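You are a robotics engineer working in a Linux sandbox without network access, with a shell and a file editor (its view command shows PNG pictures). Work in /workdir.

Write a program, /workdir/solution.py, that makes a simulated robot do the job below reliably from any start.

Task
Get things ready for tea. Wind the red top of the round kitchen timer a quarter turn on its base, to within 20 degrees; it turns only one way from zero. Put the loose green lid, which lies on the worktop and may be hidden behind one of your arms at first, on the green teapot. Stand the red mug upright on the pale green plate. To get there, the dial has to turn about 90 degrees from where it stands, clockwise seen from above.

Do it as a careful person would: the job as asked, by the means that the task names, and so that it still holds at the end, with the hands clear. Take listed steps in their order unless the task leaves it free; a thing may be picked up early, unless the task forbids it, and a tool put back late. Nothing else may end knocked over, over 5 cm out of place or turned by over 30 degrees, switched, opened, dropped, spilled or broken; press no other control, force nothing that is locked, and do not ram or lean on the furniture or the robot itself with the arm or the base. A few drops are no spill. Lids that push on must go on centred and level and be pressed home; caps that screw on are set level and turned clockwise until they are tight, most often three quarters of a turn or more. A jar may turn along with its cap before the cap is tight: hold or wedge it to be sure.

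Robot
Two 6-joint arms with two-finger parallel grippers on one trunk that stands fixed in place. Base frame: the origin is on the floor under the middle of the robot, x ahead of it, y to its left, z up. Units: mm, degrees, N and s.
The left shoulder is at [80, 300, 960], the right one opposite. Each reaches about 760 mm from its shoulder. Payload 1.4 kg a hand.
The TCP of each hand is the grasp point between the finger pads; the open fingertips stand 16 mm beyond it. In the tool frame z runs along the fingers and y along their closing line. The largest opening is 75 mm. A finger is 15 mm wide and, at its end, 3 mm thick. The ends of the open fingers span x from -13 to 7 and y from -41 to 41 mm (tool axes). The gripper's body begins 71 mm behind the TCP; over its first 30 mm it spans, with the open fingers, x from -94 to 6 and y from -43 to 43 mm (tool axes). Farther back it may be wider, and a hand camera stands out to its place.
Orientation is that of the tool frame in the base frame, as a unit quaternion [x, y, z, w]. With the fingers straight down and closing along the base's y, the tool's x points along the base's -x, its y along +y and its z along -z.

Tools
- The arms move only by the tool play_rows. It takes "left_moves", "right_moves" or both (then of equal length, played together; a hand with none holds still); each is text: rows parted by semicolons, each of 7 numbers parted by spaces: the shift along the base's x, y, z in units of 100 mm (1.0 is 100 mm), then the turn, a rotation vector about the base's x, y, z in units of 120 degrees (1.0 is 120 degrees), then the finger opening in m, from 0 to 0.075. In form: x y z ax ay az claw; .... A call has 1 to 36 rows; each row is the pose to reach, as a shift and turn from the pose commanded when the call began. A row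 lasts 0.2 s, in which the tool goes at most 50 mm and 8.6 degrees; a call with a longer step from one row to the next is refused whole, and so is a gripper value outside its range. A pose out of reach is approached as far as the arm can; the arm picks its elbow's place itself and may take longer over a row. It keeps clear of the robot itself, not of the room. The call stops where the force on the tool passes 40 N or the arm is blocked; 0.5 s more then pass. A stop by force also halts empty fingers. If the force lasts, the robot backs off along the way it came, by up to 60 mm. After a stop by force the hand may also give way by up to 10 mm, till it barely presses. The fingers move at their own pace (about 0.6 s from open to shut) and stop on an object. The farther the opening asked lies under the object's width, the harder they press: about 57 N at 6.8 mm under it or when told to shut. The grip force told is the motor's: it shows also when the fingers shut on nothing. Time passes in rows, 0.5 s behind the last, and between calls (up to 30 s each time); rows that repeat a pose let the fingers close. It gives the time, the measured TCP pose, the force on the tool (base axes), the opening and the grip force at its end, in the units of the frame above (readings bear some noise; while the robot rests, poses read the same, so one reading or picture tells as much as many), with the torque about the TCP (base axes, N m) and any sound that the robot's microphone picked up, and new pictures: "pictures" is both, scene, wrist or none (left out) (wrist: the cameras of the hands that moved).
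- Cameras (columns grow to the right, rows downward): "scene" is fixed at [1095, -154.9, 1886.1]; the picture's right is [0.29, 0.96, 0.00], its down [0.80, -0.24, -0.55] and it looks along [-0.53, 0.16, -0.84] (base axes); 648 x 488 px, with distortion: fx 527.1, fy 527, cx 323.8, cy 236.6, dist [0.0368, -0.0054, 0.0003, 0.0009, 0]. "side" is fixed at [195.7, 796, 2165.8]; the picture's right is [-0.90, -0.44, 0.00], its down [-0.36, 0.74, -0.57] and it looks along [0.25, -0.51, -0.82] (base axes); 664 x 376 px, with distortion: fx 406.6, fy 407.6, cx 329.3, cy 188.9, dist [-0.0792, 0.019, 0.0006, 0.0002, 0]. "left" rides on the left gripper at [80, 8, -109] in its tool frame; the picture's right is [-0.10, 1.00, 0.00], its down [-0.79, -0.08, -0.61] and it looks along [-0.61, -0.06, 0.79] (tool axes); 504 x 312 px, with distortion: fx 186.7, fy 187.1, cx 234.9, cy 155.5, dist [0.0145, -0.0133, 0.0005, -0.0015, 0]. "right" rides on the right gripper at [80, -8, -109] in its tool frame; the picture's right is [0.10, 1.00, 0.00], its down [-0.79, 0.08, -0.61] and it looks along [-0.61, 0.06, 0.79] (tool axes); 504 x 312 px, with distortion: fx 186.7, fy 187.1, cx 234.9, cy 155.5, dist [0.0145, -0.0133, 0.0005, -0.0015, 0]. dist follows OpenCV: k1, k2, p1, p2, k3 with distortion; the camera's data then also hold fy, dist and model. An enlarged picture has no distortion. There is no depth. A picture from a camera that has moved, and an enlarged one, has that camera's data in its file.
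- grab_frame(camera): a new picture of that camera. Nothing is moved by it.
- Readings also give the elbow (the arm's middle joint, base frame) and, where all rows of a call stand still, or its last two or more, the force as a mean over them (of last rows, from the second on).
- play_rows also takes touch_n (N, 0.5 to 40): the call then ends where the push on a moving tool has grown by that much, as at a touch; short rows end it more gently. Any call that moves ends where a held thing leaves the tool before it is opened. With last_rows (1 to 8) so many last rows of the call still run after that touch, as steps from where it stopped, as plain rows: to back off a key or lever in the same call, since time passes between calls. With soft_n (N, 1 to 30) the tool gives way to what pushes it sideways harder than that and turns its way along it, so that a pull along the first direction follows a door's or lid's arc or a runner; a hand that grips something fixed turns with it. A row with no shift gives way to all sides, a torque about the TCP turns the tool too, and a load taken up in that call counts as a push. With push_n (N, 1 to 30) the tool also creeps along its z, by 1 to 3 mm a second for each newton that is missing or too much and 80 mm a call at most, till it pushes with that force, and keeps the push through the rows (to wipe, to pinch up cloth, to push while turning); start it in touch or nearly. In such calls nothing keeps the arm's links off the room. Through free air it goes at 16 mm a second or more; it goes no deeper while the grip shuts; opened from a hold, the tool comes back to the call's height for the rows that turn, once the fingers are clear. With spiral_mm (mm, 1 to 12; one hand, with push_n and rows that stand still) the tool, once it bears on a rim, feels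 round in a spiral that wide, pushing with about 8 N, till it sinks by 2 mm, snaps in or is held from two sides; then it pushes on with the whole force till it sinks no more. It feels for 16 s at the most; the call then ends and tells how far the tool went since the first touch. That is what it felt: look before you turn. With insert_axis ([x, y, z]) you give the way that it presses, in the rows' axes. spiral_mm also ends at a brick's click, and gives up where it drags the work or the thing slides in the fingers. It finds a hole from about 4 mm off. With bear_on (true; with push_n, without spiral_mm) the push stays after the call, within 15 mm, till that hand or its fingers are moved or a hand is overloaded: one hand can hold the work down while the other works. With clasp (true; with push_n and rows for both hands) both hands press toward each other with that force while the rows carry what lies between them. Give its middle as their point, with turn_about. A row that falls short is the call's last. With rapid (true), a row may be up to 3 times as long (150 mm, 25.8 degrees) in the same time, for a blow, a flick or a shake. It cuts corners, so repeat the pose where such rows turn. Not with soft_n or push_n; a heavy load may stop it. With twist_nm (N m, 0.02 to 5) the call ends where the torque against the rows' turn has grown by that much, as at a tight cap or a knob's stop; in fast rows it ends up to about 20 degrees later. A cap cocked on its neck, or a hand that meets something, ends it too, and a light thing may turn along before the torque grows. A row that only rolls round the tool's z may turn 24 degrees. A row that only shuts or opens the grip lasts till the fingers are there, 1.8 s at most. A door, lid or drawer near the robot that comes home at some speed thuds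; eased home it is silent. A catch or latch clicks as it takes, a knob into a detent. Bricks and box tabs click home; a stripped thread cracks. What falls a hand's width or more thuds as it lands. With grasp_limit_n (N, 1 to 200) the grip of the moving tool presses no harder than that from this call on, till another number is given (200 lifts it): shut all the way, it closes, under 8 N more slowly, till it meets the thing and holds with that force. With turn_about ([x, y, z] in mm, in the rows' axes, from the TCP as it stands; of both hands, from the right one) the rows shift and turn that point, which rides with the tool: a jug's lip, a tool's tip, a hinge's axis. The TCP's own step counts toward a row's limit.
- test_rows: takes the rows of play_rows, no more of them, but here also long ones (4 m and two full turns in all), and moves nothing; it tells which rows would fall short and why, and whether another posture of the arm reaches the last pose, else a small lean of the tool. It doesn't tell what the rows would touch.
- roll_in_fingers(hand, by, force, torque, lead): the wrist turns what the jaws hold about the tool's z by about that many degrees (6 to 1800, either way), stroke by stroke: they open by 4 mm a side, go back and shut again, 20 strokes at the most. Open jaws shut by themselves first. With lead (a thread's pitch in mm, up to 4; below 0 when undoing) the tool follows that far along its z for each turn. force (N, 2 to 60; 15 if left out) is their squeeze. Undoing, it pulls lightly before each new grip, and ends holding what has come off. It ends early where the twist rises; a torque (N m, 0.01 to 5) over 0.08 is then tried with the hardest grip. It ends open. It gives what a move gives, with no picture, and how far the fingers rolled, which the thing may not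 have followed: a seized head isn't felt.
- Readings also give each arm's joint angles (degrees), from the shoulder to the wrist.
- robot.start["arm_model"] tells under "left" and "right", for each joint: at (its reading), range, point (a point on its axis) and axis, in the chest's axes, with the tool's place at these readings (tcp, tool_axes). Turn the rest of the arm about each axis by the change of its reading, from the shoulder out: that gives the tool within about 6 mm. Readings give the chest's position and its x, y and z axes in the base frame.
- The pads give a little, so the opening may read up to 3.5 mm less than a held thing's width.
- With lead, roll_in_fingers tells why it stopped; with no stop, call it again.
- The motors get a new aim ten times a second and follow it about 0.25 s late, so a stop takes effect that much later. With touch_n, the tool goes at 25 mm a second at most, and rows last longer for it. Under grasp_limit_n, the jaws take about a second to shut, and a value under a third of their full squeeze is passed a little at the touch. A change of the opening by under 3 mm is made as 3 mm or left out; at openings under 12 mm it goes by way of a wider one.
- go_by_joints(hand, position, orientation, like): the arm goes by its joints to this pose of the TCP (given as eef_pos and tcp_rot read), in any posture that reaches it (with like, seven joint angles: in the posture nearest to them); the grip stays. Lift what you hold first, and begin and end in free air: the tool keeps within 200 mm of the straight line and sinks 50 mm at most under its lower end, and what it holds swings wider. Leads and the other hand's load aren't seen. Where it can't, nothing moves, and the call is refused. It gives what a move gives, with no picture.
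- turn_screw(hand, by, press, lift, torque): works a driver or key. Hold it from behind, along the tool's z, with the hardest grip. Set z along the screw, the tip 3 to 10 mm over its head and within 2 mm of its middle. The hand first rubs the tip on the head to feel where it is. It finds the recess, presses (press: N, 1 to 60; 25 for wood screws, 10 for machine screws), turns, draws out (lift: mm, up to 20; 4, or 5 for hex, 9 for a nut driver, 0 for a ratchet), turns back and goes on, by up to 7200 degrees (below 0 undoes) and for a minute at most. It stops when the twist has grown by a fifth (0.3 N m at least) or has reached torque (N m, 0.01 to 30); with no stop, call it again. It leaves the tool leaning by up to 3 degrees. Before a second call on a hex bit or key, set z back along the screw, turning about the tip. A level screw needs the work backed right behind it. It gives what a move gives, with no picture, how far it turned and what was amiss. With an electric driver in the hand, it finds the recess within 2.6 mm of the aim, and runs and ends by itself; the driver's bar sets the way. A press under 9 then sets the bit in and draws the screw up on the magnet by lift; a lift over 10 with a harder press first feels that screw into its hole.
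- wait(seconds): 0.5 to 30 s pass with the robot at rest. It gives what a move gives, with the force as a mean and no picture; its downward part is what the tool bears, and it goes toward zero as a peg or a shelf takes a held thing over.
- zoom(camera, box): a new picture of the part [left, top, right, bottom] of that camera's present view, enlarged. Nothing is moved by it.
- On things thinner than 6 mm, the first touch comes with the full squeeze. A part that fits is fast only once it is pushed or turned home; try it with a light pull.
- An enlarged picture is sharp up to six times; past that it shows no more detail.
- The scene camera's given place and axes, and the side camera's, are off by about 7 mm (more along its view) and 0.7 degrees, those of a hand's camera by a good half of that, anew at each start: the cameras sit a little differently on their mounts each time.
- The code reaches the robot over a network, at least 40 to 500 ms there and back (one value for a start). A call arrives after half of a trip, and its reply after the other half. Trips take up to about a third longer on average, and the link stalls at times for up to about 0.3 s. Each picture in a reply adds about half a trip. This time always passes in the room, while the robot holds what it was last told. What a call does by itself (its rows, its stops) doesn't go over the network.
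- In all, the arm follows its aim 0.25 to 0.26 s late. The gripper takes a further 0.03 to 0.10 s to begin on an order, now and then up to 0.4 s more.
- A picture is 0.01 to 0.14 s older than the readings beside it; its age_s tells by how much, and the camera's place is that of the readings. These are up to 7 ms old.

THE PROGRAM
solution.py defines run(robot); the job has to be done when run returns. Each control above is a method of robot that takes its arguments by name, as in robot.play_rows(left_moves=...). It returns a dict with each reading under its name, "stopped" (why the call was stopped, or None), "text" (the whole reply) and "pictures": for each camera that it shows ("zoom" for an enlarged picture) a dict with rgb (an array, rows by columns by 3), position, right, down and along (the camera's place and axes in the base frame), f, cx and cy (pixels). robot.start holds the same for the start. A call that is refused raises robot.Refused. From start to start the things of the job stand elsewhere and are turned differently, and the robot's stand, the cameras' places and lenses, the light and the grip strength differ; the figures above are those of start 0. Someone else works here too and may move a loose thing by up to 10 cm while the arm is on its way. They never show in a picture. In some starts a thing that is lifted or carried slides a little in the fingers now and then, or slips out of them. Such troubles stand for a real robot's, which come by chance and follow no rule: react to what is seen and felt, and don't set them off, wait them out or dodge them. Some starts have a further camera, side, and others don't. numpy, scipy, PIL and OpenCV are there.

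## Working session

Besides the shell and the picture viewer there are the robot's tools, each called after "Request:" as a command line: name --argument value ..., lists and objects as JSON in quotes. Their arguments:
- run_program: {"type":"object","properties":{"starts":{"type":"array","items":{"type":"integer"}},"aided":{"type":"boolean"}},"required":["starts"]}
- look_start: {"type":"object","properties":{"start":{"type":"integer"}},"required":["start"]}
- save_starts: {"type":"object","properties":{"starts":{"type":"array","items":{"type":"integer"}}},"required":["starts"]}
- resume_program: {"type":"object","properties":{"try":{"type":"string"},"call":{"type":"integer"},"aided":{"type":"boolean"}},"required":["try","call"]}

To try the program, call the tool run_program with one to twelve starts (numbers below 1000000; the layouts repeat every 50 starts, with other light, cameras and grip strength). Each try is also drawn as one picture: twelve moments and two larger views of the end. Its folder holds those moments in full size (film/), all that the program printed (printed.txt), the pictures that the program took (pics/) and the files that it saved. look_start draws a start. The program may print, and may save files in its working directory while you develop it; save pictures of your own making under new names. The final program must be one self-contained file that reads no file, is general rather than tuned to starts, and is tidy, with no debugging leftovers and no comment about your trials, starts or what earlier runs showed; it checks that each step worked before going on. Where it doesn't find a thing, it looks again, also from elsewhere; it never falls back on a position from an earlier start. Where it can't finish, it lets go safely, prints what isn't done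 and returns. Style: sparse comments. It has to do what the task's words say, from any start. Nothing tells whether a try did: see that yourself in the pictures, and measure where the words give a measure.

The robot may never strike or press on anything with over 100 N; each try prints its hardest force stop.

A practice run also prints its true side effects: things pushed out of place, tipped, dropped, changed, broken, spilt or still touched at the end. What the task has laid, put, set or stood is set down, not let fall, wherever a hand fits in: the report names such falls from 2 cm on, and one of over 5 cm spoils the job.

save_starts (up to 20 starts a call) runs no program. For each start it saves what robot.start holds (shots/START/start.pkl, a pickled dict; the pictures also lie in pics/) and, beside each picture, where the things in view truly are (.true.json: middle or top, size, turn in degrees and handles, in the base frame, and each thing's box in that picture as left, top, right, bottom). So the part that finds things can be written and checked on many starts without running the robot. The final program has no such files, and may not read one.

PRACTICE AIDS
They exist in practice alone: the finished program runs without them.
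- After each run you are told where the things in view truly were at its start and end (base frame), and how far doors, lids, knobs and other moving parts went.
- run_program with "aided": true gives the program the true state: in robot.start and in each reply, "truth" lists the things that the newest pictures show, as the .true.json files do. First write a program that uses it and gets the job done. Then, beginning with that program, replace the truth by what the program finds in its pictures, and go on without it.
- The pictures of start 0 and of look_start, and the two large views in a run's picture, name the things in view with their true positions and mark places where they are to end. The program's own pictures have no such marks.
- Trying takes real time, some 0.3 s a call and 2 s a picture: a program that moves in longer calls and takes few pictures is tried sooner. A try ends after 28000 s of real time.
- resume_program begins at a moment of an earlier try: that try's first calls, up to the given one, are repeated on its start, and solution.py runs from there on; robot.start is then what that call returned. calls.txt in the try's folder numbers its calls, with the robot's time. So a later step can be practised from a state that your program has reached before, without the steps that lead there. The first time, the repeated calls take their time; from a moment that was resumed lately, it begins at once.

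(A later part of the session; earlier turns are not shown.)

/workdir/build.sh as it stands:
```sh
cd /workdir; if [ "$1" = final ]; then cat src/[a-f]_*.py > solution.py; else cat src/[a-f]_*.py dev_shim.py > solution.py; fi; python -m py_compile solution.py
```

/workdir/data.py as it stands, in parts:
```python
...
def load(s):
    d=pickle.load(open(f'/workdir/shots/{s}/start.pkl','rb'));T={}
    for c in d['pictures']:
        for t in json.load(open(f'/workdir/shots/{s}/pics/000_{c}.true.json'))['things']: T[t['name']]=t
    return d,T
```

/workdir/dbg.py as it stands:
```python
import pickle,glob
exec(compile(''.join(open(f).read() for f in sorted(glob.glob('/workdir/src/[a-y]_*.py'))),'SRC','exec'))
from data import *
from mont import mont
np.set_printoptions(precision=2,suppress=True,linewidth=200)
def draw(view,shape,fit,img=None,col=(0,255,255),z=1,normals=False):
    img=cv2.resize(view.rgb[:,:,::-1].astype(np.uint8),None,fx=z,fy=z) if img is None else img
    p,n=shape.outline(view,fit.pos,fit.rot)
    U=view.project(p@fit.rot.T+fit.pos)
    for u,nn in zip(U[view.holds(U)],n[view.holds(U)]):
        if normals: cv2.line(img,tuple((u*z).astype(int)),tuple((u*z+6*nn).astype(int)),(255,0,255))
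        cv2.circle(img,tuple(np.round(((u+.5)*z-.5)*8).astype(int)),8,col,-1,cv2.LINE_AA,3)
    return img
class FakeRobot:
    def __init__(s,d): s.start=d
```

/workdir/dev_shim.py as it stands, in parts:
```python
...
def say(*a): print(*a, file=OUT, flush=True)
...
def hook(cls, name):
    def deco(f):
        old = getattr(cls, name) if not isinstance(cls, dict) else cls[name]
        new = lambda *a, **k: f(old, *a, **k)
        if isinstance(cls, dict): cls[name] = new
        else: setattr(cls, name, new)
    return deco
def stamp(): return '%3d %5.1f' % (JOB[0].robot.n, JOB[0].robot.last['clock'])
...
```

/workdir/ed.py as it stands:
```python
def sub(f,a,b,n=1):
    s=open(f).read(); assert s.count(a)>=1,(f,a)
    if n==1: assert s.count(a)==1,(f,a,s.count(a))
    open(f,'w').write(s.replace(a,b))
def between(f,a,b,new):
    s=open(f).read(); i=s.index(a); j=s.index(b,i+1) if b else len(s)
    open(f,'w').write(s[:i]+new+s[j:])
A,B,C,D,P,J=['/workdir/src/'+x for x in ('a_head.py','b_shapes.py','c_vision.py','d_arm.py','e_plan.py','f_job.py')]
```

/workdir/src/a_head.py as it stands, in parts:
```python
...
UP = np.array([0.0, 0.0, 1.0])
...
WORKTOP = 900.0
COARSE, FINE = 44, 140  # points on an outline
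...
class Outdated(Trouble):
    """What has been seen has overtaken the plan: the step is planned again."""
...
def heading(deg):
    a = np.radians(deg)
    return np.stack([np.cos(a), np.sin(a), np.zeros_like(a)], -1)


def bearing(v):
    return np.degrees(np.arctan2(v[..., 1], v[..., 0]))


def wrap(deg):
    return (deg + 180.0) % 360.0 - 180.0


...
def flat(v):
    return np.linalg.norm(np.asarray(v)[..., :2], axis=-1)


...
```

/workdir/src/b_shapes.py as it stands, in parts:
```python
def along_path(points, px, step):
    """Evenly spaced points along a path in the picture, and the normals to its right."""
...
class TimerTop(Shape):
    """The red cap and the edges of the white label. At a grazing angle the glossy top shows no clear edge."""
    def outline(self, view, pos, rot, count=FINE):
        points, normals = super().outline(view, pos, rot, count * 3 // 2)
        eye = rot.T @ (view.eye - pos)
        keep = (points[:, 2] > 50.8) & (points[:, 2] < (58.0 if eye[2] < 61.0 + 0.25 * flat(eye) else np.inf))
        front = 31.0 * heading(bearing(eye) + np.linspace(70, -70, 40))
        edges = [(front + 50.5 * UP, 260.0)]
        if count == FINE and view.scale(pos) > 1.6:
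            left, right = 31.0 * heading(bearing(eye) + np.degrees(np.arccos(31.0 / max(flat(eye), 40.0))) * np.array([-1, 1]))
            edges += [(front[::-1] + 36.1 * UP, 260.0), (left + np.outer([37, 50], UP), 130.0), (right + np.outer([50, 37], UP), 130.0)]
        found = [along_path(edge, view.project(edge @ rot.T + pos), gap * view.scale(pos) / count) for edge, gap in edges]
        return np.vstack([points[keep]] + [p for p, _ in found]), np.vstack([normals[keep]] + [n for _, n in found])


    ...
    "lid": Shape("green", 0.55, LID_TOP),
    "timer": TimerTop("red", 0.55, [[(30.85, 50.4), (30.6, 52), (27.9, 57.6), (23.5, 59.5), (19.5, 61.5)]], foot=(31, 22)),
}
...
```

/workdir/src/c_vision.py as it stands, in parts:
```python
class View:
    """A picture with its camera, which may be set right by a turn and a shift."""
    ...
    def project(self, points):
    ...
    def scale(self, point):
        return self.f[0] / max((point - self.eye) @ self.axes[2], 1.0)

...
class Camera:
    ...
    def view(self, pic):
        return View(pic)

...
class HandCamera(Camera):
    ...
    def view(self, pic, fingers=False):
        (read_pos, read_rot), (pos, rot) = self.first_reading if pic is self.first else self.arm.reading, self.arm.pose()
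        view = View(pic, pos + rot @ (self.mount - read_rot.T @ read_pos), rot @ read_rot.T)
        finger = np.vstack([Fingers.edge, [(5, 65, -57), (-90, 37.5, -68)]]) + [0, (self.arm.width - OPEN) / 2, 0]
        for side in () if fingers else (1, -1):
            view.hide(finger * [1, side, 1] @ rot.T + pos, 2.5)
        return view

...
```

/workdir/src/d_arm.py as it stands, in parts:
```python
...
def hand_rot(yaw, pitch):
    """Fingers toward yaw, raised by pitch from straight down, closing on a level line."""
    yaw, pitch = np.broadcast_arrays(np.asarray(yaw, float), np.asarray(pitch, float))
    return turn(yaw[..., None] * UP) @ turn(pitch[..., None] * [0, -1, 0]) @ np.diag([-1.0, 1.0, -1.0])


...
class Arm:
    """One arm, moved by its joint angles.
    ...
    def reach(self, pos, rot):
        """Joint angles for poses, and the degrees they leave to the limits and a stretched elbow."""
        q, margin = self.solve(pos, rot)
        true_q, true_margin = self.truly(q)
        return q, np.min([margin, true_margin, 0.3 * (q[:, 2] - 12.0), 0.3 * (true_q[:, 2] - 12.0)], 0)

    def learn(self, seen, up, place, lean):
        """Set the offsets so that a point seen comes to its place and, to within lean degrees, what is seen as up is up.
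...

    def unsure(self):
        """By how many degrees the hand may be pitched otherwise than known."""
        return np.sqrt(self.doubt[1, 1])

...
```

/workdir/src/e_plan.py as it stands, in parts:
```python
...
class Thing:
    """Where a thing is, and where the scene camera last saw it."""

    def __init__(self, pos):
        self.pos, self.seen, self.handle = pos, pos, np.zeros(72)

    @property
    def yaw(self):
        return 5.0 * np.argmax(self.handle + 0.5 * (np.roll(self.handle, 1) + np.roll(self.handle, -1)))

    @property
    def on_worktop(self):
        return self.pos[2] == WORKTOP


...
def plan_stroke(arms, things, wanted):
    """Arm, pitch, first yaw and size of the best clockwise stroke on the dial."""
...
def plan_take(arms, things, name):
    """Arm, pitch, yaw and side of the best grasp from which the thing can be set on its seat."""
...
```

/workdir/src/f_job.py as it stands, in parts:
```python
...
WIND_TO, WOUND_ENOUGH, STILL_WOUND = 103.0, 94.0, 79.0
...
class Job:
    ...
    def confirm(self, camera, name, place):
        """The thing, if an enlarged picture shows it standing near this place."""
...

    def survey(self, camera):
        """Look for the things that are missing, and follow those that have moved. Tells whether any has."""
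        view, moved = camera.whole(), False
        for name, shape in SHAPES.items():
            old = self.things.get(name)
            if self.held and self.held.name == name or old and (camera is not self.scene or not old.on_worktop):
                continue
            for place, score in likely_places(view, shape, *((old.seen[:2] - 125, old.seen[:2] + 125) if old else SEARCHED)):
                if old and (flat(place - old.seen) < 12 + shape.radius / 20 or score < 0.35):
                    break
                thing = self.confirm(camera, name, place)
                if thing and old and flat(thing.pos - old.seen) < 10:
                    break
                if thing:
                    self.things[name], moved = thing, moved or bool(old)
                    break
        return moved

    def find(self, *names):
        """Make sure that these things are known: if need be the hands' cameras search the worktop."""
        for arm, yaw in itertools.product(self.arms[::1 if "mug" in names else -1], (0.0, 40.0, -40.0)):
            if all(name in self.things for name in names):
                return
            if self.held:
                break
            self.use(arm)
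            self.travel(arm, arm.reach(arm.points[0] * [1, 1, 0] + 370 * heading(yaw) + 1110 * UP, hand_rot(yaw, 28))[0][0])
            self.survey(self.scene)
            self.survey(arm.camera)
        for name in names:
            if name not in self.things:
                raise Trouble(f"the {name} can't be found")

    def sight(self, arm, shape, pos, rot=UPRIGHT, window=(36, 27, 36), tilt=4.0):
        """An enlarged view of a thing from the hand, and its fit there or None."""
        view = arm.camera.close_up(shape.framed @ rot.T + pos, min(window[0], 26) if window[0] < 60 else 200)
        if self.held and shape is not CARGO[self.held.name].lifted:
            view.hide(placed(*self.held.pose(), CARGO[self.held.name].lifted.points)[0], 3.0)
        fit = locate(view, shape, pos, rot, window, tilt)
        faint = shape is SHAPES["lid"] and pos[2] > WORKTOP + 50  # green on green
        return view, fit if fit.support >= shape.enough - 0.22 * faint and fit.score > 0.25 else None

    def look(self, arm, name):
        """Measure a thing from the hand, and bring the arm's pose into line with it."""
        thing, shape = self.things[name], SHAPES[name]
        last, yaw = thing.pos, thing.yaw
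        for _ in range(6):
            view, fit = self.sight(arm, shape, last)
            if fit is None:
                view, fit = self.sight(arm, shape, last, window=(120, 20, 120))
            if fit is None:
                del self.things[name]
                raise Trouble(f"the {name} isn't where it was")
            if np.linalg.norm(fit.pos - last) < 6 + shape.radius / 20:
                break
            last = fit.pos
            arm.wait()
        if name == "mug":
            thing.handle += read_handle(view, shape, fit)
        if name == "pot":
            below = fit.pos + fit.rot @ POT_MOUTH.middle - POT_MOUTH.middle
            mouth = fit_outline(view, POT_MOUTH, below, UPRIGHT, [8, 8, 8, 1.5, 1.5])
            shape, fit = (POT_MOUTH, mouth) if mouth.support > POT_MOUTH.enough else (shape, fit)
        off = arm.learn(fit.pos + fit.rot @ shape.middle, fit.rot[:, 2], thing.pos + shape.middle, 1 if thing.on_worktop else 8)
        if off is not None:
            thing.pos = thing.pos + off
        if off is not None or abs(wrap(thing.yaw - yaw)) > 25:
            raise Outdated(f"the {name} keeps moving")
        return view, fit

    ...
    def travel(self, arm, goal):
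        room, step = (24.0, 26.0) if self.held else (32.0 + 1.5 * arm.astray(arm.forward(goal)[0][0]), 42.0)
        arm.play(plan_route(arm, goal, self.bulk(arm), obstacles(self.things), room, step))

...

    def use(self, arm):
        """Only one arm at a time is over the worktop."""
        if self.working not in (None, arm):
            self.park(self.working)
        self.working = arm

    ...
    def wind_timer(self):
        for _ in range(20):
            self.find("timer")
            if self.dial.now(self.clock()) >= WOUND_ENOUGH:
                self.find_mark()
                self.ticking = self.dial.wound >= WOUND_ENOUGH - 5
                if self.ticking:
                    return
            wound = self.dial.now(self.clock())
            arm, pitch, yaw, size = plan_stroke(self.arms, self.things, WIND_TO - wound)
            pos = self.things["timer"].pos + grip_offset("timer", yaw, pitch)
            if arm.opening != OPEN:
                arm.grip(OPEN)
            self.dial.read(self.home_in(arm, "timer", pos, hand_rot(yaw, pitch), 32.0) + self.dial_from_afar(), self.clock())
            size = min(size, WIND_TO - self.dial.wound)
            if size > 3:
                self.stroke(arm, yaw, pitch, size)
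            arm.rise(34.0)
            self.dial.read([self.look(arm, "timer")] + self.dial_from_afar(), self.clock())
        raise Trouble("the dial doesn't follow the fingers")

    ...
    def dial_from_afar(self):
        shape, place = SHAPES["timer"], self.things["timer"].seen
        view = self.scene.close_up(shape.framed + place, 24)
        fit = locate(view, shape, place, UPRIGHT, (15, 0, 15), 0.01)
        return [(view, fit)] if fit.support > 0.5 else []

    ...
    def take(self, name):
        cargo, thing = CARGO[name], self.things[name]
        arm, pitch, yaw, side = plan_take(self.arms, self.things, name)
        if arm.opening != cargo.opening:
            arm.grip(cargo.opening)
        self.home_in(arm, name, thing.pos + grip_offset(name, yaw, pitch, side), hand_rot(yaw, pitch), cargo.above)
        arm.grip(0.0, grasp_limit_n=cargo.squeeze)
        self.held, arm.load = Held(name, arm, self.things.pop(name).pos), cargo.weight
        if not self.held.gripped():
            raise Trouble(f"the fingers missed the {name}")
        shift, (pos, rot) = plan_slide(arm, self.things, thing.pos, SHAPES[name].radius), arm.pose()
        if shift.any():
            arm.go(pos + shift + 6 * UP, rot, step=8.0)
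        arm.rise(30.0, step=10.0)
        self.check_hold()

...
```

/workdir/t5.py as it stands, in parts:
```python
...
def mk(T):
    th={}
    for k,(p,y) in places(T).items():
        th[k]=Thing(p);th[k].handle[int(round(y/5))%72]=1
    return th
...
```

```bash
cd /workdir && cat t33.py; cat t5.py
```

```text
from t5 import *
import sys
def solid(name,t):
    "spheres (x,y,z,r) of the true thing"
    h=heading(t.yaw);p=t.pos;S=[]
    if name=='pot':
        for r,z in [(45,1),(52,9),(62,27),(68,50),(67,82),(55,108)]: S+=[(*(p+x),3) for x in ring(r-3,z,24)]
        for k,(r,z) in enumerate(SHAPES['pot'].handle): S.append((*(p+r*h+z*UP),7 if k<7 else 17-1.3*(k-7)))
    elif name=='mug':
        for z in range(3,96,15): S+=[(*(p+x),3) for x in ring(36,z,24)]
        S+=[(*(p+r*h+z*UP),5) for r,z in SHAPES['mug'].handle]
    elif name=='lid': S+=[(*(p+x),3) for x in np.vstack([ring(40,9,24),ring(25,17,12),ring(7,36,6)])]
    elif name=='timer':
        for z in (3,18,33,50): S+=[(*(p+x),3) for x in ring(28,z,24)]
    else: S+=[(*(p+x),3) for x in np.vstack([ring(97,17,48),ring(80,9,36),ring(60,3,24)])]
    return np.array(S)
def gap(th,name):
    a=solid(name,th[name]);b=np.vstack([solid(k,t) for k,t in th.items() if k!=name])
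    return (np.linalg.norm(a[:,None,:3]-b[:,:3],axis=2)-a[:,None,3]-b[:,3]).min()
def cases(n,seed):
    rng=np.random.default_rng(seed);out=[]
    while len(out)<n:
        s=int(rng.integers(40));name=['timer','lid','pot','mug','plate'][rng.integers(5)];mv=rng.uniform(55,100)*heading(rng.uniform(0,360))
        d,T=load(s);th=mk(T)
        if len(th)<5: continue
        p=th[name].pos;ok=True;xs=[t.pos[0] for t in th.values()]
        for sh in (.33,.66,1):
            th[name].pos=p+sh*mv; ok&=gap(th,name)>4
        if ok and min(xs)-30<th[name].pos[0]<max(xs)+30: out.append((s,name,mv))
    return out
def setup(s,name,mv):
    d,T=load(s);arms=[Arm(FakeRobot(d),h) for h in ('left','right')];th=mk(T)
    for t in th.values(): t.pos[2]=WORKTOP
    th[name].pos=th[name].pos+mv;return arms,th
if __name__=='__main__':
  for i,(s,name,mv) in enumerate(cases(int(sys.argv[2]),int(sys.argv[1]))):
    arms,th=setup(s,name,mv);bad=[]
    if name in('timer','mug','pot'):
        try: plan_stroke(arms,th,103)
        except Trouble as e: bad.append('stroke')
    for n in [['mug'],['lid']][name in('lid','pot')] if name!='timer' else ['mug']:
        try: plan_take(arms,th,n)
        except Trouble as e: bad.append(n)
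        p=th[n].pos;g=[]
        for up in (0,15,30,60): th[n].pos=p+up*UP;g.append(gap(th,n))
        th[n].pos=p
        if min(g)<4: bad.append('lift '+n)
    if bad: print(sys.argv[1],i,s,name,mv[:2],th[name].pos[:2],'gap %.0f'%gap(th,name),'dist',[int(flat(th[name].pos-a.points[0])) for a in arms],bad,flush=True)
from dbg import *
import time
def mk(T):
    th={}
    for k,(p,y) in places(T).items():
        th[k]=Thing(p);th[k].handle[int(round(y/5))%72]=1
    return th
if __name__=='__main__':
  for s in range(40):
    d,T=load(s);arms=[Arm(FakeRobot(d),h) for h in ('left','right')];th=mk(T)
    out=[];t=time.time()
    try:
        p=plan_stroke(arms,th,103);Y=p[2]-np.array([0,0,p[3]]);Q=p[0].reach(th['timer'].pos+grip_offset('timer',Y,p[1])+[[0,0,34],[0,0,0],[0,0,0]],hand_rot(Y,p[1]))[0]
        q=plan_vantage(p[0],th,'timer',th['timer'].pos+grip_offset('timer',p[2],p[1])+34*UP,hand_rot(p[2],p[1]))
        out.append(p[0].side[0]+' '+' '.join('%3.0f'%v for v in p[1:])+' q3 %2.0f %2.0f %2.0f %2.0f'%(q[2],*Q[:,2]))
    except (Trouble,KeyError) as e: out.append(str(e))
    for n in ('lid','mug'):
        try:
            a,pitch,yaw,side=plan_take(arms,th,n);o=grip_offset(n,yaw,pitch,side);R=hand_rot(yaw,pitch);g=(-o@R,R[2]);y2,tip=plan_put(a,th,n,g,seat_of(n,th)),0.0
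            P,R2=put_pose(seat_of(n,th),y2,tip,g)
            q=plan_vantage(a,th,n,th[n].pos+o+CARGO[n].above*UP,R);v=a.forward(q)[0][0]-th[n].pos-o
            Q=a.reach([th[n].pos+o+CARGO[n].above*UP,th[n].pos+o,P+25*UP,P],[R,R,R2,R2])[0]
            out.append(a.side[0]+' %3.0f %4.0f %2d put %4.0f %d (m %2.0f c %2.0f) v %3.0f %3.0f q3 %3.0f %3.0f %3.0f|%3.0f %3.0f'%(pitch,yaw,side,y2,tip,a.margin(Q).min(),clearance(P,R2,hand_points(44,False),obstacles(th,n))[0],flat(v),v[2],q[2],*Q[:,2]))
        except (Trouble,KeyError) as e: out.append(str(e))
    print('%2d'%s,' | '.join(out),'%.1f'%(time.time()-t))
```

```bash
cd /workdir && for s in 7 2 3 5 36; do echo "== $s"; grep -E 'DIAL|SITS|RECOVER|plan_|TRUTH|!!' runs/028_start$s/trace.txt | cut -c1-170; done
```

```text
== 7
 12   6.8 plan_stroke ['left', 58.0, 30.7, 17.2]
      TRUTH moved mug [570.0, 200.0, 947.0] [529.0, 232.0, 947.0] -179.0 0
 23  30.7 DIAL 0 zero 187 unchecked 0 marks [1.  0.9] | true 0.0 base -84.0
      TRUTH moved kitchen timer [629.0, 95.0, 917.0] [626.0, 98.0, 917.0] -85.0 0
 29  40.8 DIAL 17 zero 169 unchecked 0 marks [0.9 0. ] | true 16.1 base -85.0
 39  57.6 DIAL 15 zero 171 unchecked 0 marks [1.  0.9 0.9] | true 14.4 base -85.0
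 45  67.5 DIAL 30 zero 154 unchecked 0 marks [0.9 0. ] | true 29.1 base -87.0
 45  67.5 plan_stroke ['left', 58.0, 30.7, 18.2]
 53  81.6 DIAL 28 zero 156 unchecked 0 marks [0.9 0.9] | true 27.7 base -87.0
      TRUTH moved kitchen timer [626.0, 98.0, 917.0] [625.0, 100.0, 917.0] -87.0 0
 59  91.7 DIAL 45 zero 139 unchecked 0 marks [0.9 0. ] | true 44.0 base -88.0
 59  91.7 plan_stroke ['left', 58.0, 30.7, 19.3]
 67 105.7 DIAL 43 zero 140 unchecked 0 marks [0.9 0.9] | true 42.6 base -88.0
      TRUTH moved kitchen timer [626.0, 100.0, 917.0] [623.0, 103.0, 917.0] -89.0 0
 73 115.8 DIAL 60 zero 122 unchecked 0 marks [0.9 0. ] | true 59.8 base -89.0
 73 115.8 plan_stroke ['left', 52.0, 25.7, 14.3]
 83 133.4 DIAL 59 zero 123 unchecked 0 marks [0.9 0.9 1.  0. ] | true 58.0 base -89.0
      TRUTH moved kitchen timer [622.0, 103.0, 917.0] [621.0, 105.0, 917.0] -89.0 0
 89 143.2 DIAL 72 zero 110 unchecked 0 marks [1. 0.] | true 70.8 base -90.0
 89 143.2 plan_stroke ['left', 55.0, 30.7, 15.5]
 99 164.2 DIAL 71 zero 111 unchecked 0 marks [0.8 0.9 0. ] | true 68.7 base -90.0
      TRUTH moved kitchen timer [621.0, 105.0, 917.0] [620.0, 107.0, 917.0] -90.0 0
105 174.5 DIAL 83 zero 97 unchecked 0 marks [1. 0.] | true 82.6 base -91.0
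105 174.5 plan_stroke ['left', 55.0, 30.7, 20.0]
108 180.2 RECOVER Outdated things keep moving
108 180.2 plan_stroke ['left', 58.0, 36.4, 10.3]
113 185.7 RECOVER Outdated the timer is hard to reach
113 185.7 plan_stroke ['left', 55.0, 31.4, 10.6]
121 197.5 DIAL 81 zero 100 unchecked 0 marks [0.9 0.9 0. ] | true 80.3 base -91.0
      TRUTH moved kitchen timer [619.0, 108.0, 917.0] [617.0, 108.0, 917.0] -92.0 0
127 207.1 DIAL 90 zero 89 unchecked 0 marks [0.9 0. ] | true 88.9 base -92.0
127 207.1 plan_stroke ['left', 55.0, 31.4, 13.0]
135 219.7 DIAL 88 zero 91 unchecked 0 marks [0.9 0.9] | true 87.7 base -92.0
141 229.3 DIAL 100 zero 79 unchecked 0 marks [0.9 0. ] | true 98.6 base -93.0
141 229.3 plan_take ['right', 48.0, -9.3, 0.0]
146 238.9 RECOVER Outdated things keep moving
158 254.5 plan_slide [0.0, 0.0, 0.0]
160 256.1 plan_put [12.0]
175 280.1 SITS lid True | true [2.1 0.9 0.5] 0
175 280.1 plan_take ['left', 36.0, -12.3, 1.0]
188 311.5 plan_slide [0.0, 0.0, 0.0]
190 313.2 plan_put [29.0]
205 345.6 SITS mug True | true [ 1.3  2.5 -2.5] 0
== 2
 12   8.7 plan_stroke ['left', 46.0, 49.5, 51.5]
 24  36.9 DIAL 0 zero 298 unchecked 0 marks [0. 0. 0.] | true 0.0 base 28.0
 30  51.8 DIAL 49 zero 248 unchecked 0 marks [0.  0.9] | true 49.6 base 27.0
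 30  51.8 plan_stroke ['left', 46.0, 49.5, 54.0]
 38  69.2 DIAL 49 zero 248 unchecked 0 marks [0. 0.] | true 47.9 base 27.0
 44  84.2 DIAL 99 zero 196 unchecked 0 marks [0.  0.9] | true 98.2 base 25.0
 44  84.2 plan_take ['right', 52.0, -4.4, 0.0]
 58 115.3 plan_slide [0.0, 0.0, 0.0]
 60 117.2 plan_put [21.0]
 77 161.8 SITS lid True | true [-1.   0.2  0.5] 0
 77 161.8 plan_take ['left', 48.0, -23.2, -1.0]
      TRUTH moved mug [655.0, 222.0, 947.0] [633.0, 287.0, 947.0] 96.0 0
      TRUTH moved mug [633.0, 287.0, 947.0] [632.0, 292.0, 947.0] 96.0 0
 88 187.5 RECOVER Outdated the mug keeps moving
 88 187.5 plan_take ['left', 39.0, -16.7, -1.0]
 91 191.9 RECOVER Outdated things keep moving
 91 191.9 plan_take ['left', 39.0, -16.6, -1.0]
      TRUTH moved mug [632.0, 292.0, 947.0] [633.0, 290.0, 948.0] 94.0 0
101 221.0 plan_slide [0.0, 0.0, 0.0]
103 224.2 plan_put [19.1]
117 252.7 SITS mug True | true [ 3.  -1.8 -2.5] 0
== 3
 12   7.0 plan_stroke ['left', 46.0, 5.3, 51.5]
 23  25.1 DIAL 0 zero 152 unchecked 0 marks [0.9 0.9 0.9] | true 0.0 base -119.0
 29  39.0 DIAL 50 zero 101 unchecked 0 marks [1. 1.] | true 49.3 base -120.0
 29  39.0 plan_stroke ['left', 46.0, 5.3, 53.0]
 37  51.7 DIAL 49 zero 102 unchecked 0 marks [0.9 1. ] | true 48.1 base -120.0
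 43  65.2 DIAL 99 zero 51 unchecked 0 marks [1. 1.] | true 99.3 base -120.0
 43  65.2 plan_take ['right', 44.0, -15.2, 0.0]
      TRUTH moved teapot lid [629.0, -451.0, 920.0] [650.0, -405.0, 920.0] -87.0 0
 53  79.8 RECOVER Outdated the lid keeps moving
 53  79.8 plan_take ['right', 44.0, -10.0, 0.0]
 57  83.2 RECOVER Outdated things keep moving
 57  83.2 plan_take ['right', 44.0, -10.4, 0.0]
 68  99.3 plan_slide [0.0, 0.0, 0.0]
 70 101.1 plan_put [9.3]
 82 118.9 SITS lid True | true [1.4 0.8 0.5] 0
 82 118.9 plan_take ['left', 48.0, 5.1, 1.0]
      TRUTH moved mug [664.0, 183.0, 947.0] [662.0, 184.0, 948.0] -86.0 0
 96 151.4 plan_slide [0.0, 0.0, 0.0]
 98 153.7 plan_put [13.2]
112 174.3 SITS mug True | true [-2.   3.6 -2.5] 0
== 5
 12   7.8 plan_stroke ['left', 46.0, 18.3, 51.5]
 17  20.0 RECOVER Outdated the timer is hard to reach
 17  20.0 plan_stroke ['left', 46.0, 13.3, 34.3]
 29  37.3 DIAL 0 zero 267 unchecked 0 marks [0. 0. 0.] | true 0.0 base -3.0
 35  49.2 DIAL 33 zero 234 unchecked 34 marks [0. 0.] | true 32.5 base -3.0
 35  49.2 plan_stroke ['left', 46.0, 13.3, 35.0]
 46  69.3 DIAL 31 zero 236 unchecked 34 marks [0. 0. 0.] | true 30.5 base -3.0
 52  81.6 DIAL 64 zero 203 unchecked 69 marks [0. 0.] | true 62.3 base -5.0
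 52  81.6 plan_stroke ['left', 49.0, 18.3, 39.0]
 60  95.7 DIAL 63 zero 204 unchecked 69 marks [0. 0.] | true 60.9 base -5.0
 66 108.4 DIAL 101 zero 166 unchecked 108 marks [0. 0.] | true 96.8 base -7.0
 68 113.7 DIAL 101 zero 166 unchecked 108 marks [0.] | true 96.3 base -7.0
 72 120.5 DIAL 96 zero 167 unchecked 0 marks [0.6] | true 95.6 base -7.0
 72 120.5 plan_take ['right', 44.0, -5.5, 0.0]
 84 140.6 plan_slide [0.0, 0.0, 0.0]
 86 142.4 plan_put [17.9]
 98 161.9 SITS lid True | true [2.  2.7 0.5] 0
 98 161.9 plan_take ['left', 30.0, -8.1, 1.0]
      TRUTH moved mug [572.0, 162.0, 947.0] [570.0, 162.0, 948.0] -63.0 1
109 188.8 plan_slide [0.0, 0.0, 0.0]
111 191.3 plan_put [10.7]
127 227.4 SITS mug True | true [-1.   2.9 -2.5] 0
== 36
 12   7.3 plan_stroke ['right', 58.0, 61.3, 51.5]
 24  31.0 DIAL 0 zero 287 unchecked 0 marks [0.6 0.6 0. ] | true 0.0 base 18.0
      TRUTH moved kitchen timer [610.0, 29.0, 917.0] [608.0, 27.0, 917.0] 18.0 0
 30  44.0 DIAL 51 zero 236 unchecked 51 marks [0. 0.] | true 50.0 base 18.0
 30  44.0 plan_stroke ['right', 55.0, 56.3, 52.0]
 38  56.1 DIAL 51 zero 237 unchecked 0 marks [0.6 0.5 0. ] | true 48.8 base 18.0
 44  69.3 DIAL 101 zero 187 unchecked 52 marks [0. 0.] | true 98.8 base 17.0
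 46  76.0 DIAL 100 zero 188 unchecked 52 marks [0.] | true 98.2 base 17.0
 48  80.7 DIAL 98 zero 189 unchecked 0 marks [0.7] | true 97.7 base 17.0
 48  80.7 plan_take ['right', 52.0, -7.2, 0.0]
 61 110.1 plan_slide [0.0, 0.0, 0.0]
 63 111.8 plan_put [11.8]
 75 137.2 SITS lid True | true [3.4 0.5 0.5] 0
 75 137.2 plan_take ['left', 45.0, -28.8, -1.0]
 99 199.4 plan_slide [0.0, 0.0, 0.0]
101 202.9 plan_put [16.4]
115 231.8 SITS mug True | true [ 2.5 -0.7 -2.5] 0
```

```bash
cd /workdir && cat > t37.py <<'E'
# plan feasibility when the scene camera overstates x
from t5 import *
import sys
from multiprocessing import Pool
def one(s):
    out=[]
    for dx,dy in ((15,0),(30,0),(45,0),(25,25),(25,-25)):
        d,T=load(s);arms=[Arm(FakeRobot(d),h) for h in ('left','right')];th=mk(T)
        if len(th)<5: return s,'incomplete'
        for t in th.values(): t.pos=np.r_[t.pos[:2]+[dx,dy],WORKTOP]
        for n,f in (('t',lambda:plan_stroke(arms,th,103)),('l',lambda:plan_take(arms,th,'lid')),('m',lambda:plan_take(arms,th,'mug'))):
            try: f()
            except Trouble: out.append(f'{n}{dx},{dy}')
    return s,out
with Pool(2) as P:
    for r in P.map(one,range(40)):
        if r[1]: print(*r)
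E
time python t37.py
```

```text
8 ['l45,0']
17 ['l45,0', 'm45,0']
27 ['m30,0', 'l45,0', 'm45,0', 'm25,-25']
31 ['l45,0', 'm45,0']
33 ['m45,0']
35 ['m45,0']
real	2m17.332s
user	4m27.327s
sys	0m2.607s
```

```bash
cd /workdir && python - <<'E'
from ed import *
sub(B,'TimerTop("red", 0.55,','TimerTop("red", 0.48,')
between(B,'        front = 31.0','        found = [along_path(edge, view.project(edge','''        front = 31.0 * heading(bearing(eye) + np.linspace(70, -70, 40))
        edges = [(front + 50.5 * UP, 260.0)]
        if count == FINE and view.scale(pos) > 1.6:
            aside = np.degrees(np.arccos(31.0 / max(flat(eye), 40.0)))
            edges += [(front[::-1] + 36.1 * UP, 260.0)]
            edges += [(31.0 * heading(bearing(eye) + s * aside) + np.outer([37, 50][::-s], UP), 130.0) for s in (-1, 1)]
''')
sub(D,'''    def unsure(self):''','''    def forget(self):
        """Let the next thing seen set the sideways offsets anew."""
        self.doubt[[4, 5], [4, 5]] = 60.0 ** 2

    def unsure(self):''')
sub(J,'''            self.use(arm)
            self.travel(arm, arm.reach(arm.points[0] * [1, 1, 0] + 370 * heading(yaw) + 1110 * UP, hand_rot(yaw, 28))[0][0])
            self.survey(self.scene)''','''            self.look_out(arm, yaw)
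            self.survey(self.scene)''')
sub(J,'''    def use(self, arm):''','''    def look_out(self, arm, yaw):
        self.use(arm)
        self.travel(arm, arm.reach(arm.points[0] * [1, 1, 0] + 370 * heading(yaw) + 1110 * UP, hand_rot(yaw, 28))[0][0])

    def use(self, arm):''')
between(J,'        off = arm.learn(fit.pos','        return view, fit\n\n    def check_hold','''        seen, lean = (fit.pos + fit.rot @ shape.middle, fit.rot[:, 2]), 1 if thing.on_worktop else 8
        off = arm.learn(*seen, thing.pos + shape.middle, lean)
        if off is not None and thing.on_worktop and self.unmoved(name):
            arm.forget()
            off = arm.learn(*seen, thing.seen + shape.middle, lean)
            shift, thing.pos = thing.seen - thing.pos, thing.seen
            off = shift if shift.any() else off
''')
E
sed -n '/def look(self/,/def check_hold/p' src/f_job.py
```

```text
    def look(self, arm, name):
        """Measure a thing from the hand, and bring the arm's pose into line with it."""
        thing, shape = self.things[name], SHAPES[name]
        last, yaw = thing.pos, thing.yaw
        for _ in range(6):
            view, fit = self.sight(arm, shape, last)
            if fit is None:
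                view, fit = self.sight(arm, shape, last, window=(120, 20, 120))
            if fit is None:
                del self.things[name]
                raise Trouble(f"the {name} isn't where it was")
            if np.linalg.norm(fit.pos - last) < 6 + shape.radius / 20:
                break
            last = fit.pos
            arm.wait()
        if name == "mug":
            thing.handle += read_handle(view, shape, fit)
        if name == "pot":
            below = fit.pos + fit.rot @ POT_MOUTH.middle - POT_MOUTH.middle
            mouth = fit_outline(view, POT_MOUTH, below, UPRIGHT, [8, 8, 8, 1.5, 1.5])
            shape, fit = (POT_MOUTH, mouth) if mouth.support > POT_MOUTH.enough else (shape, fit)
        seen, lean = (fit.pos + fit.rot @ shape.middle, fit.rot[:, 2]), 1 if thing.on_worktop else 8
        off = arm.learn(*seen, thing.pos + shape.middle, lean)
        if off is not None and thing.on_worktop and self.unmoved(name):
            arm.forget()
            off = arm.learn(*seen, thing.seen + shape.middle, lean)
            shift, thing.pos = thing.seen - thing.pos, thing.seen
            off = shift if shift.any() else off
        return view, fit

    def check_hold(self):
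```

```bash
cd /workdir && python - <<'E'
from ed import *
between(J,'        if off is not None and thing.on_worktop and self.unmoved','        return view, fit\n\n    def check_hold','''        if off is not None and self.unmoved(name):
            arm.forget()
            off = arm.learn(*seen, thing.pos + shape.middle, lean)
        if off is not None:
            thing.pos = thing.pos + off
        if off is not None or abs(wrap(thing.yaw - yaw)) > 25:
            raise Outdated(f"the {name} keeps moving")
''')
sub(J,'''    def survey(self, camera):''','''    def unmoved(self, name):
        thing = self.things[name]
        again = thing.on_worktop and self.confirm(self.scene, name, thing.pos)
        return again and flat(again.pos - thing.pos) < 10

    def survey(self, camera):''')
sub(J,'old.seen','old.pos',0)
sub(J,'self.things["timer"].seen','self.things["timer"].pos')
sub(P,'''    """Where a thing is, and where the scene camera last saw it."""

    def __init__(self, pos):
        self.pos, self.seen, self.handle = pos, pos, np.zeros(72)''','''    """Where a thing is, and for every fifth degree of bearing what speaks for its handle pointing there."""

    def __init__(self, pos):
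        self.pos, self.handle = pos, np.zeros(72)''')
sub(J,'''    def check_hold(self):''','''    def planned(self, name, plan, *args):
        """A plan for getting at a thing. If there is none, the hands first measure how far off it truly is."""
        try:
            return plan(self.arms, self.things, *args)
        except Trouble:
            for arm in self.arms:
                way = self.things[name].pos - arm.points[0]
                if flat(way) < 750:
                    self.look_out(arm, bearing(way))
                    arm.forget()
                    self.look(arm, name)
        return plan(self.arms, self.things, *args)

    def check_hold(self):''')
sub(J,'plan_stroke(self.arms, self.things, WIND_TO - wound)','self.planned("timer", plan_stroke, WIND_TO - wound)')
sub(J,'plan_take(self.arms, self.things, name)','self.planned(name, plan_take, name)')
E
grep -n "\.seen" src/*.py dev_shim.py; sh build.sh
```

```text
(no output)
```

```bash
cd /workdir && cat >> dev_shim.py <<'E'
SCENE_SHIFT = np.array([0.0, 0, 0])
@hook(Camera, 'view')
def _(old, s, pic): return View(pic, SCENE_SHIFT)
@hook(Arm, 'forget')
def _(old, s): old(s); say(stamp(), 'FORGET', s.side, s.offsets); print('forget', s.side)
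@hook(Arm, 'learn')
def _(old, s, *a):
    r = old(s, *a); say(stamp(), '  learn', s.side[0], s.offsets, '' if r is None else f'MOVED {r}'); return r
E
sed -i 's/^SCENE_SHIFT = .*/SCENE_SHIFT = np.array([45.0, 0, 0])/' dev_shim.py && sh build.sh
```

```text
(no output)
```

Request:
run_program --starts '[27,17]' --aided true

```text
start 27: the program ran to its end; ended at 330 s after 189 calls; force stops 0; side effects: none; picture: runs/029_start27/film.png
truly, at the start (base frame, mm): dial middle [560.0, 136.0, 948.0], turned to 0.0 degrees (shut 0.0, open 355.0); teapot lid middle [714.0, -403.0, 920.0], turned -101.0 degrees; teapot middle [642.0, -161.0, 959.0], turned -107.0 degrees; mug middle [666.0, 135.0, 947.0], turned 98.0 degrees; side plate middle [647.0, 449.0, 910.0], turned -25.0 degrees; kitchen timer middle [560.0, 136.0, 917.0], turned -20.0 degrees
truly, at the end (base frame, mm): dial middle [566.0, 132.0, 948.0], turned to 97.6 degrees (shut 0.0, open 355.0); teapot lid middle [643.0, -162.0, 1029.0], turned -81.0 degrees; teapot middle [642.0, -161.0, 959.0], turned -107.0 degrees; mug middle [636.0, 461.0, 954.0], turned 115.0 degrees; side plate middle [647.0, 449.0, 910.0], turned -25.0 degrees; kitchen timer middle [566.0, 132.0, 917.0], turned -28.0 degrees
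truly, parts that move: dial turns from 0 (shut) to 355 (open) degrees: 0 at the start, 0 to 98.5 on the way, 97.6 at the end; spray rocker turns from 12 (shut) to 0 (open) degrees: 0 at the start, 0 to 0 on the way, 0 at the end; spray head slides from 0 (shut) to 150 (open) mm: -0 at the start, -0 to -0 on the way, -0 at the end; toaster browning dial turns from 0 (shut) to 250 (open) degrees: 100 at the start, 100 to 100 on the way, 100 at the end
recover the timer keeps moving
forget right
recover things keep moving
forget left
recover the left arm stopped: stopped in row 10 (left hand): the held thing left the tool; the commanded pose is now the measured one

start 17: the program ran to its end; ended at 246 s after 124 calls; force stops 0; side effects: none; picture: runs/029_start17/film.png
truly, at the start (base frame, mm): dial middle [561.0, 131.0, 948.0], turned to 0.0 degrees (shut 0.0, open 355.0); teapot lid middle [708.0, -344.0, 920.0], turned -180.0 degrees; teapot middle [671.0, -99.0, 959.0], turned 6.0 degrees; mug middle [686.0, 213.0, 947.0], turned 59.0 degrees; side plate middle [622.0, 424.0, 910.0], turned -9.0 degrees; kitchen timer middle [561.0, 131.0, 917.0], turned 96.0 degrees
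truly, at the end (base frame, mm): dial middle [560.0, 132.0, 948.0], turned to 81.0 degrees (shut 0.0, open 355.0); teapot lid middle [675.0, -101.0, 1029.0], turned -142.0 degrees; teapot middle [671.0, -99.0, 959.0], turned 6.0 degrees; mug middle [612.0, 436.0, 954.0], turned 119.0 degrees; side plate middle [622.0, 424.0, 910.0], turned -9.0 degrees; kitchen timer middle [560.0, 132.0, 917.0], turned 95.0 degrees
truly, parts that move: dial turns from 0 (shut) to 355 (open) degrees: 0 at the start, 0 to 99.1 on the way, 81 at the end; spray rocker turns from 12 (shut) to 0 (open) degrees: 0 at the start, 0 to 0 on the way, 0 at the end; spray head slides from 0 (shut) to 150 (open) mm: -0 at the start, -0 to -0 on the way, -0 at the end; pause button slides from 3 (shut) to 0 (open) mm: -0 at the start, -0 to -0 on the way, -0 at the end
recover the mug keeps moving
```

```bash
cd /workdir && grep -E 'DIAL|SITS|RECOVER|plan_|TRUTH|!!|FORGET|MOVED|confirm' runs/029_start27/trace.txt | cut -c1-190; echo; grep learn runs/029_start17/trace.txt | awk 'NR%3==1'
```

```text
  8   6.9 confirm scene pot [ 701.1 -150.8  900. ] (array([57.2,  6. ,  0.5]), np.float64(255.0), np.float64(0.43)) | true [ 641.1 -163.9  899.5] yaw -107.0 tilt 0
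  9   6.9 confirm scene mug [730. 130. 900.] (array([61.6, 14.2,  0.5]), np.float64(100.0), np.float64(0.47)) | true [668.6 116.2 899.5] yaw 98.0 tilt 0
 10   6.9 confirm scene plate [713.3 471.1 900. ] (array([65.1, 26.5,  0. ]), np.float64(0.0), np.float64(0.0)) | true [647. 449. 900.] yaw -25.0 tilt 0
 11   6.9 confirm scene lid [ 770. -400.  900.] (array([54.8,  2.9,  0. ]), np.float64(0.0), np.float64(0.0)) | true [ 714. -403.  900.] yaw -101.0 tilt 0
 12   6.9 confirm scene timer [625. 155. 900.] (array([60.9, 16.2,  0. ]), np.float64(0.0), np.float64(0.0)) | true [560. 136. 900.] yaw -20.0 tilt 0
 12   6.9 plan_stroke ['left', 46.0, 20.2, 51.5]
 17  15.4   learn l [0. 0. 0. 0. 0. 0. 0.] MOVED [-62.9 -33.5   0. ]
 18  15.4 confirm scene timer [620.9 152.2 900. ] None | true [560. 136. 900.] yaw -20.0 tilt 0
 18  15.4 RECOVER Outdated the timer keeps moving
 18  15.4 plan_stroke ['left', 46.0, 35.0, 51.5]
 33  36.3 DIAL 0 zero 249 unchecked 0 marks [0.8 0.8 0.7] | true 0.0 base -20.0
      TRUTH moved kitchen timer [560.0, 136.0, 917.0] [561.0, 134.0, 917.0] -22.0 0
 41  50.0 DIAL 49 zero 200 unchecked 51 marks [0.] | true 48.1 base -22.0
 41  50.0 plan_stroke ['left', 46.0, 40.0, 54.0]
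 44  56.1 confirm scene timer [628.1 153.8 900. ] None | true [562. 134. 900.] yaw -22.0 tilt 0
 55  71.3 DIAL 48 zero 201 unchecked 0 marks [0.8 0.8 0.8] | true 46.0 base -22.0
      TRUTH moved kitchen timer [562.0, 134.0, 917.0] [564.0, 133.0, 917.0] -27.0 0
 63  85.8 DIAL 98 zero 151 unchecked 54 marks [0.] | true 94.3 base -27.0
 65  89.9 DIAL 98 zero 151 unchecked 54 marks [] | true 94.0 base -27.0
 69  95.1 DIAL 93 zero 150 unchecked 0 marks [0.9] | true 93.4 base -27.0
 70  99.0 FORGET right [ -0.    0.9   0.7  -1.6  -3.2 -12.   -1. ]
 73 100.4 plan_take ['right', 52.0, -8.0, 0.0]
 77 105.2 confirm scene pot [749.2 -91.8 900. ] None | true [ 641.1 -163.9  899.5] yaw -107.0 tilt 0
 78 105.2 confirm scene timer [628.1 153.8 900. ] (array([60.5, 15.1,  0. ]), np.float64(0.0), np.float64(0.0)) | true [564. 133. 900.] yaw -27.0 tilt 0
 78 105.2 RECOVER Outdated things keep moving
 81 108.1 confirm scene pot [749.2 -91.8 900. ] None | true [ 641.1 -163.9  899.5] yaw -107.0 tilt 0
 89 130.4 plan_slide [0.0, 0.0, 0.0]
 91 133.8 plan_put [12.6]
103 154.4 SITS lid True | true [1.9 1.9 0.5] 0
105 164.3 FORGET left [ -0.7   8.2   2.2  -0.8   3.2  -8.9 -29.7]
108 165.8 plan_take ['left', 54.0, -49.2, -1.0]
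112 172.9 confirm scene pot [ 718.6 -137.7  900. ] (array([57.4,  6.5,  0.5]), np.float64(255.0), np.float64(0.43)) | true [ 641.1 -163.9  899.5] yaw -107.0 tilt 0
      TRUTH moved mug [666.0, 135.0, 947.0] [674.0, 133.0, 948.0] 92.0 1
123 198.2 plan_slide [0.0, 0.0, 0.0]
      !! 124 play_rows stopped in row 10 (left hand): the held thing left the tool; the commanded pose is now the measured one {}
124 201.1 RECOVER Trouble the left arm stopped: stopped in row 10 (left hand): the held thing left the tool; the commanded pose is now the measured one
129 209.9 confirm scene pot [ 711.  -145.3  900. ] (array([57.4,  6.5,  0.5]), np.float64(255.0), np.float64(0.43)) | true [ 641.1 -163.9  899.5] yaw -107.0 tilt 0
130 209.9 confirm scene mug [705.  85. 900.] (array([60.7, 13.3,  0.5]), np.float64(85.0), np.float64(0.25)) | true [642.4  69.2 899.5] yaw 82.0 tilt 0
130 209.9 plan_take ['left', 51.0, -23.7, -1.0]
133 215.9 confirm scene pot [ 711.  -145.3  900. ] (array([57.3,  6.2,  0.5]), np.float64(255.0), np.float64(0.43)) | true [ 641.1 -163.9  899.5] yaw -107.0 tilt 0
      TRUTH moved mug [645.0, 88.0, 947.0] [646.0, 87.0, 948.0] 80.0 0
144 239.3 plan_slide [0.0, 0.0, 0.0]
146 241.8 plan_put [15.1]
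149 248.3 confirm scene pot [ 711.  -145.3  900. ] (array([57.4,  6.4,  0.5]), np.float64(255.0), np.float64(0.42)) | true [ 641.1 -163.9  899.5] yaw -107.0 tilt 0
165 282.5 SITS mug True | true [-3.  -5.2 -2.5] 0
165 282.5 plan_stroke ['left', 46.0, 39.9, 29.3]
170 299.9 confirm scene pot [ 711.  -145.3  900. ] (array([57.4,  6.4,  0.5]), np.float64(255.0), np.float64(0.42)) | true [ 641.1 -163.9  899.5] yaw -107.0 tilt 0
180 312.7 DIAL 73 zero 172 unchecked 0 marks [0.7 0.8 0.8] | true 71.6 base -27.0
188 325.4 DIAL 98 zero 144 unchecked 0 marks [0.3 0.9] | true 98.0 base -28.0

 17  16.0   learn l [ 0.  -0.8 -1.2  1.4 38.2 -2.3 -0.3] 
 29  37.5   learn l [-0.2  0.4 -0.6  3.2 37.2 -5.7 -0.7] 
 37  49.2   learn l [-0.4  0.3 -0.7  3.6 40.2 -5.6 -0.6] 
 56  82.3   learn r [  0.   -1.4  -0.5   1.3  36.5 -12.    8.5] 
 71 110.6   learn r [ 0.  -1.8 -0.8  1.5 35.2 -2.9  6.9] 
 90 151.0   learn l [-0.8  0.6 -0.2  3.7 40.1 -2.5 -0.8] MOVED [  0.7 -91.3   0. ]
102 191.9   learn l [-0.3  0.9  0.2  3.4 38.9 -2.6 -1.9] 
```

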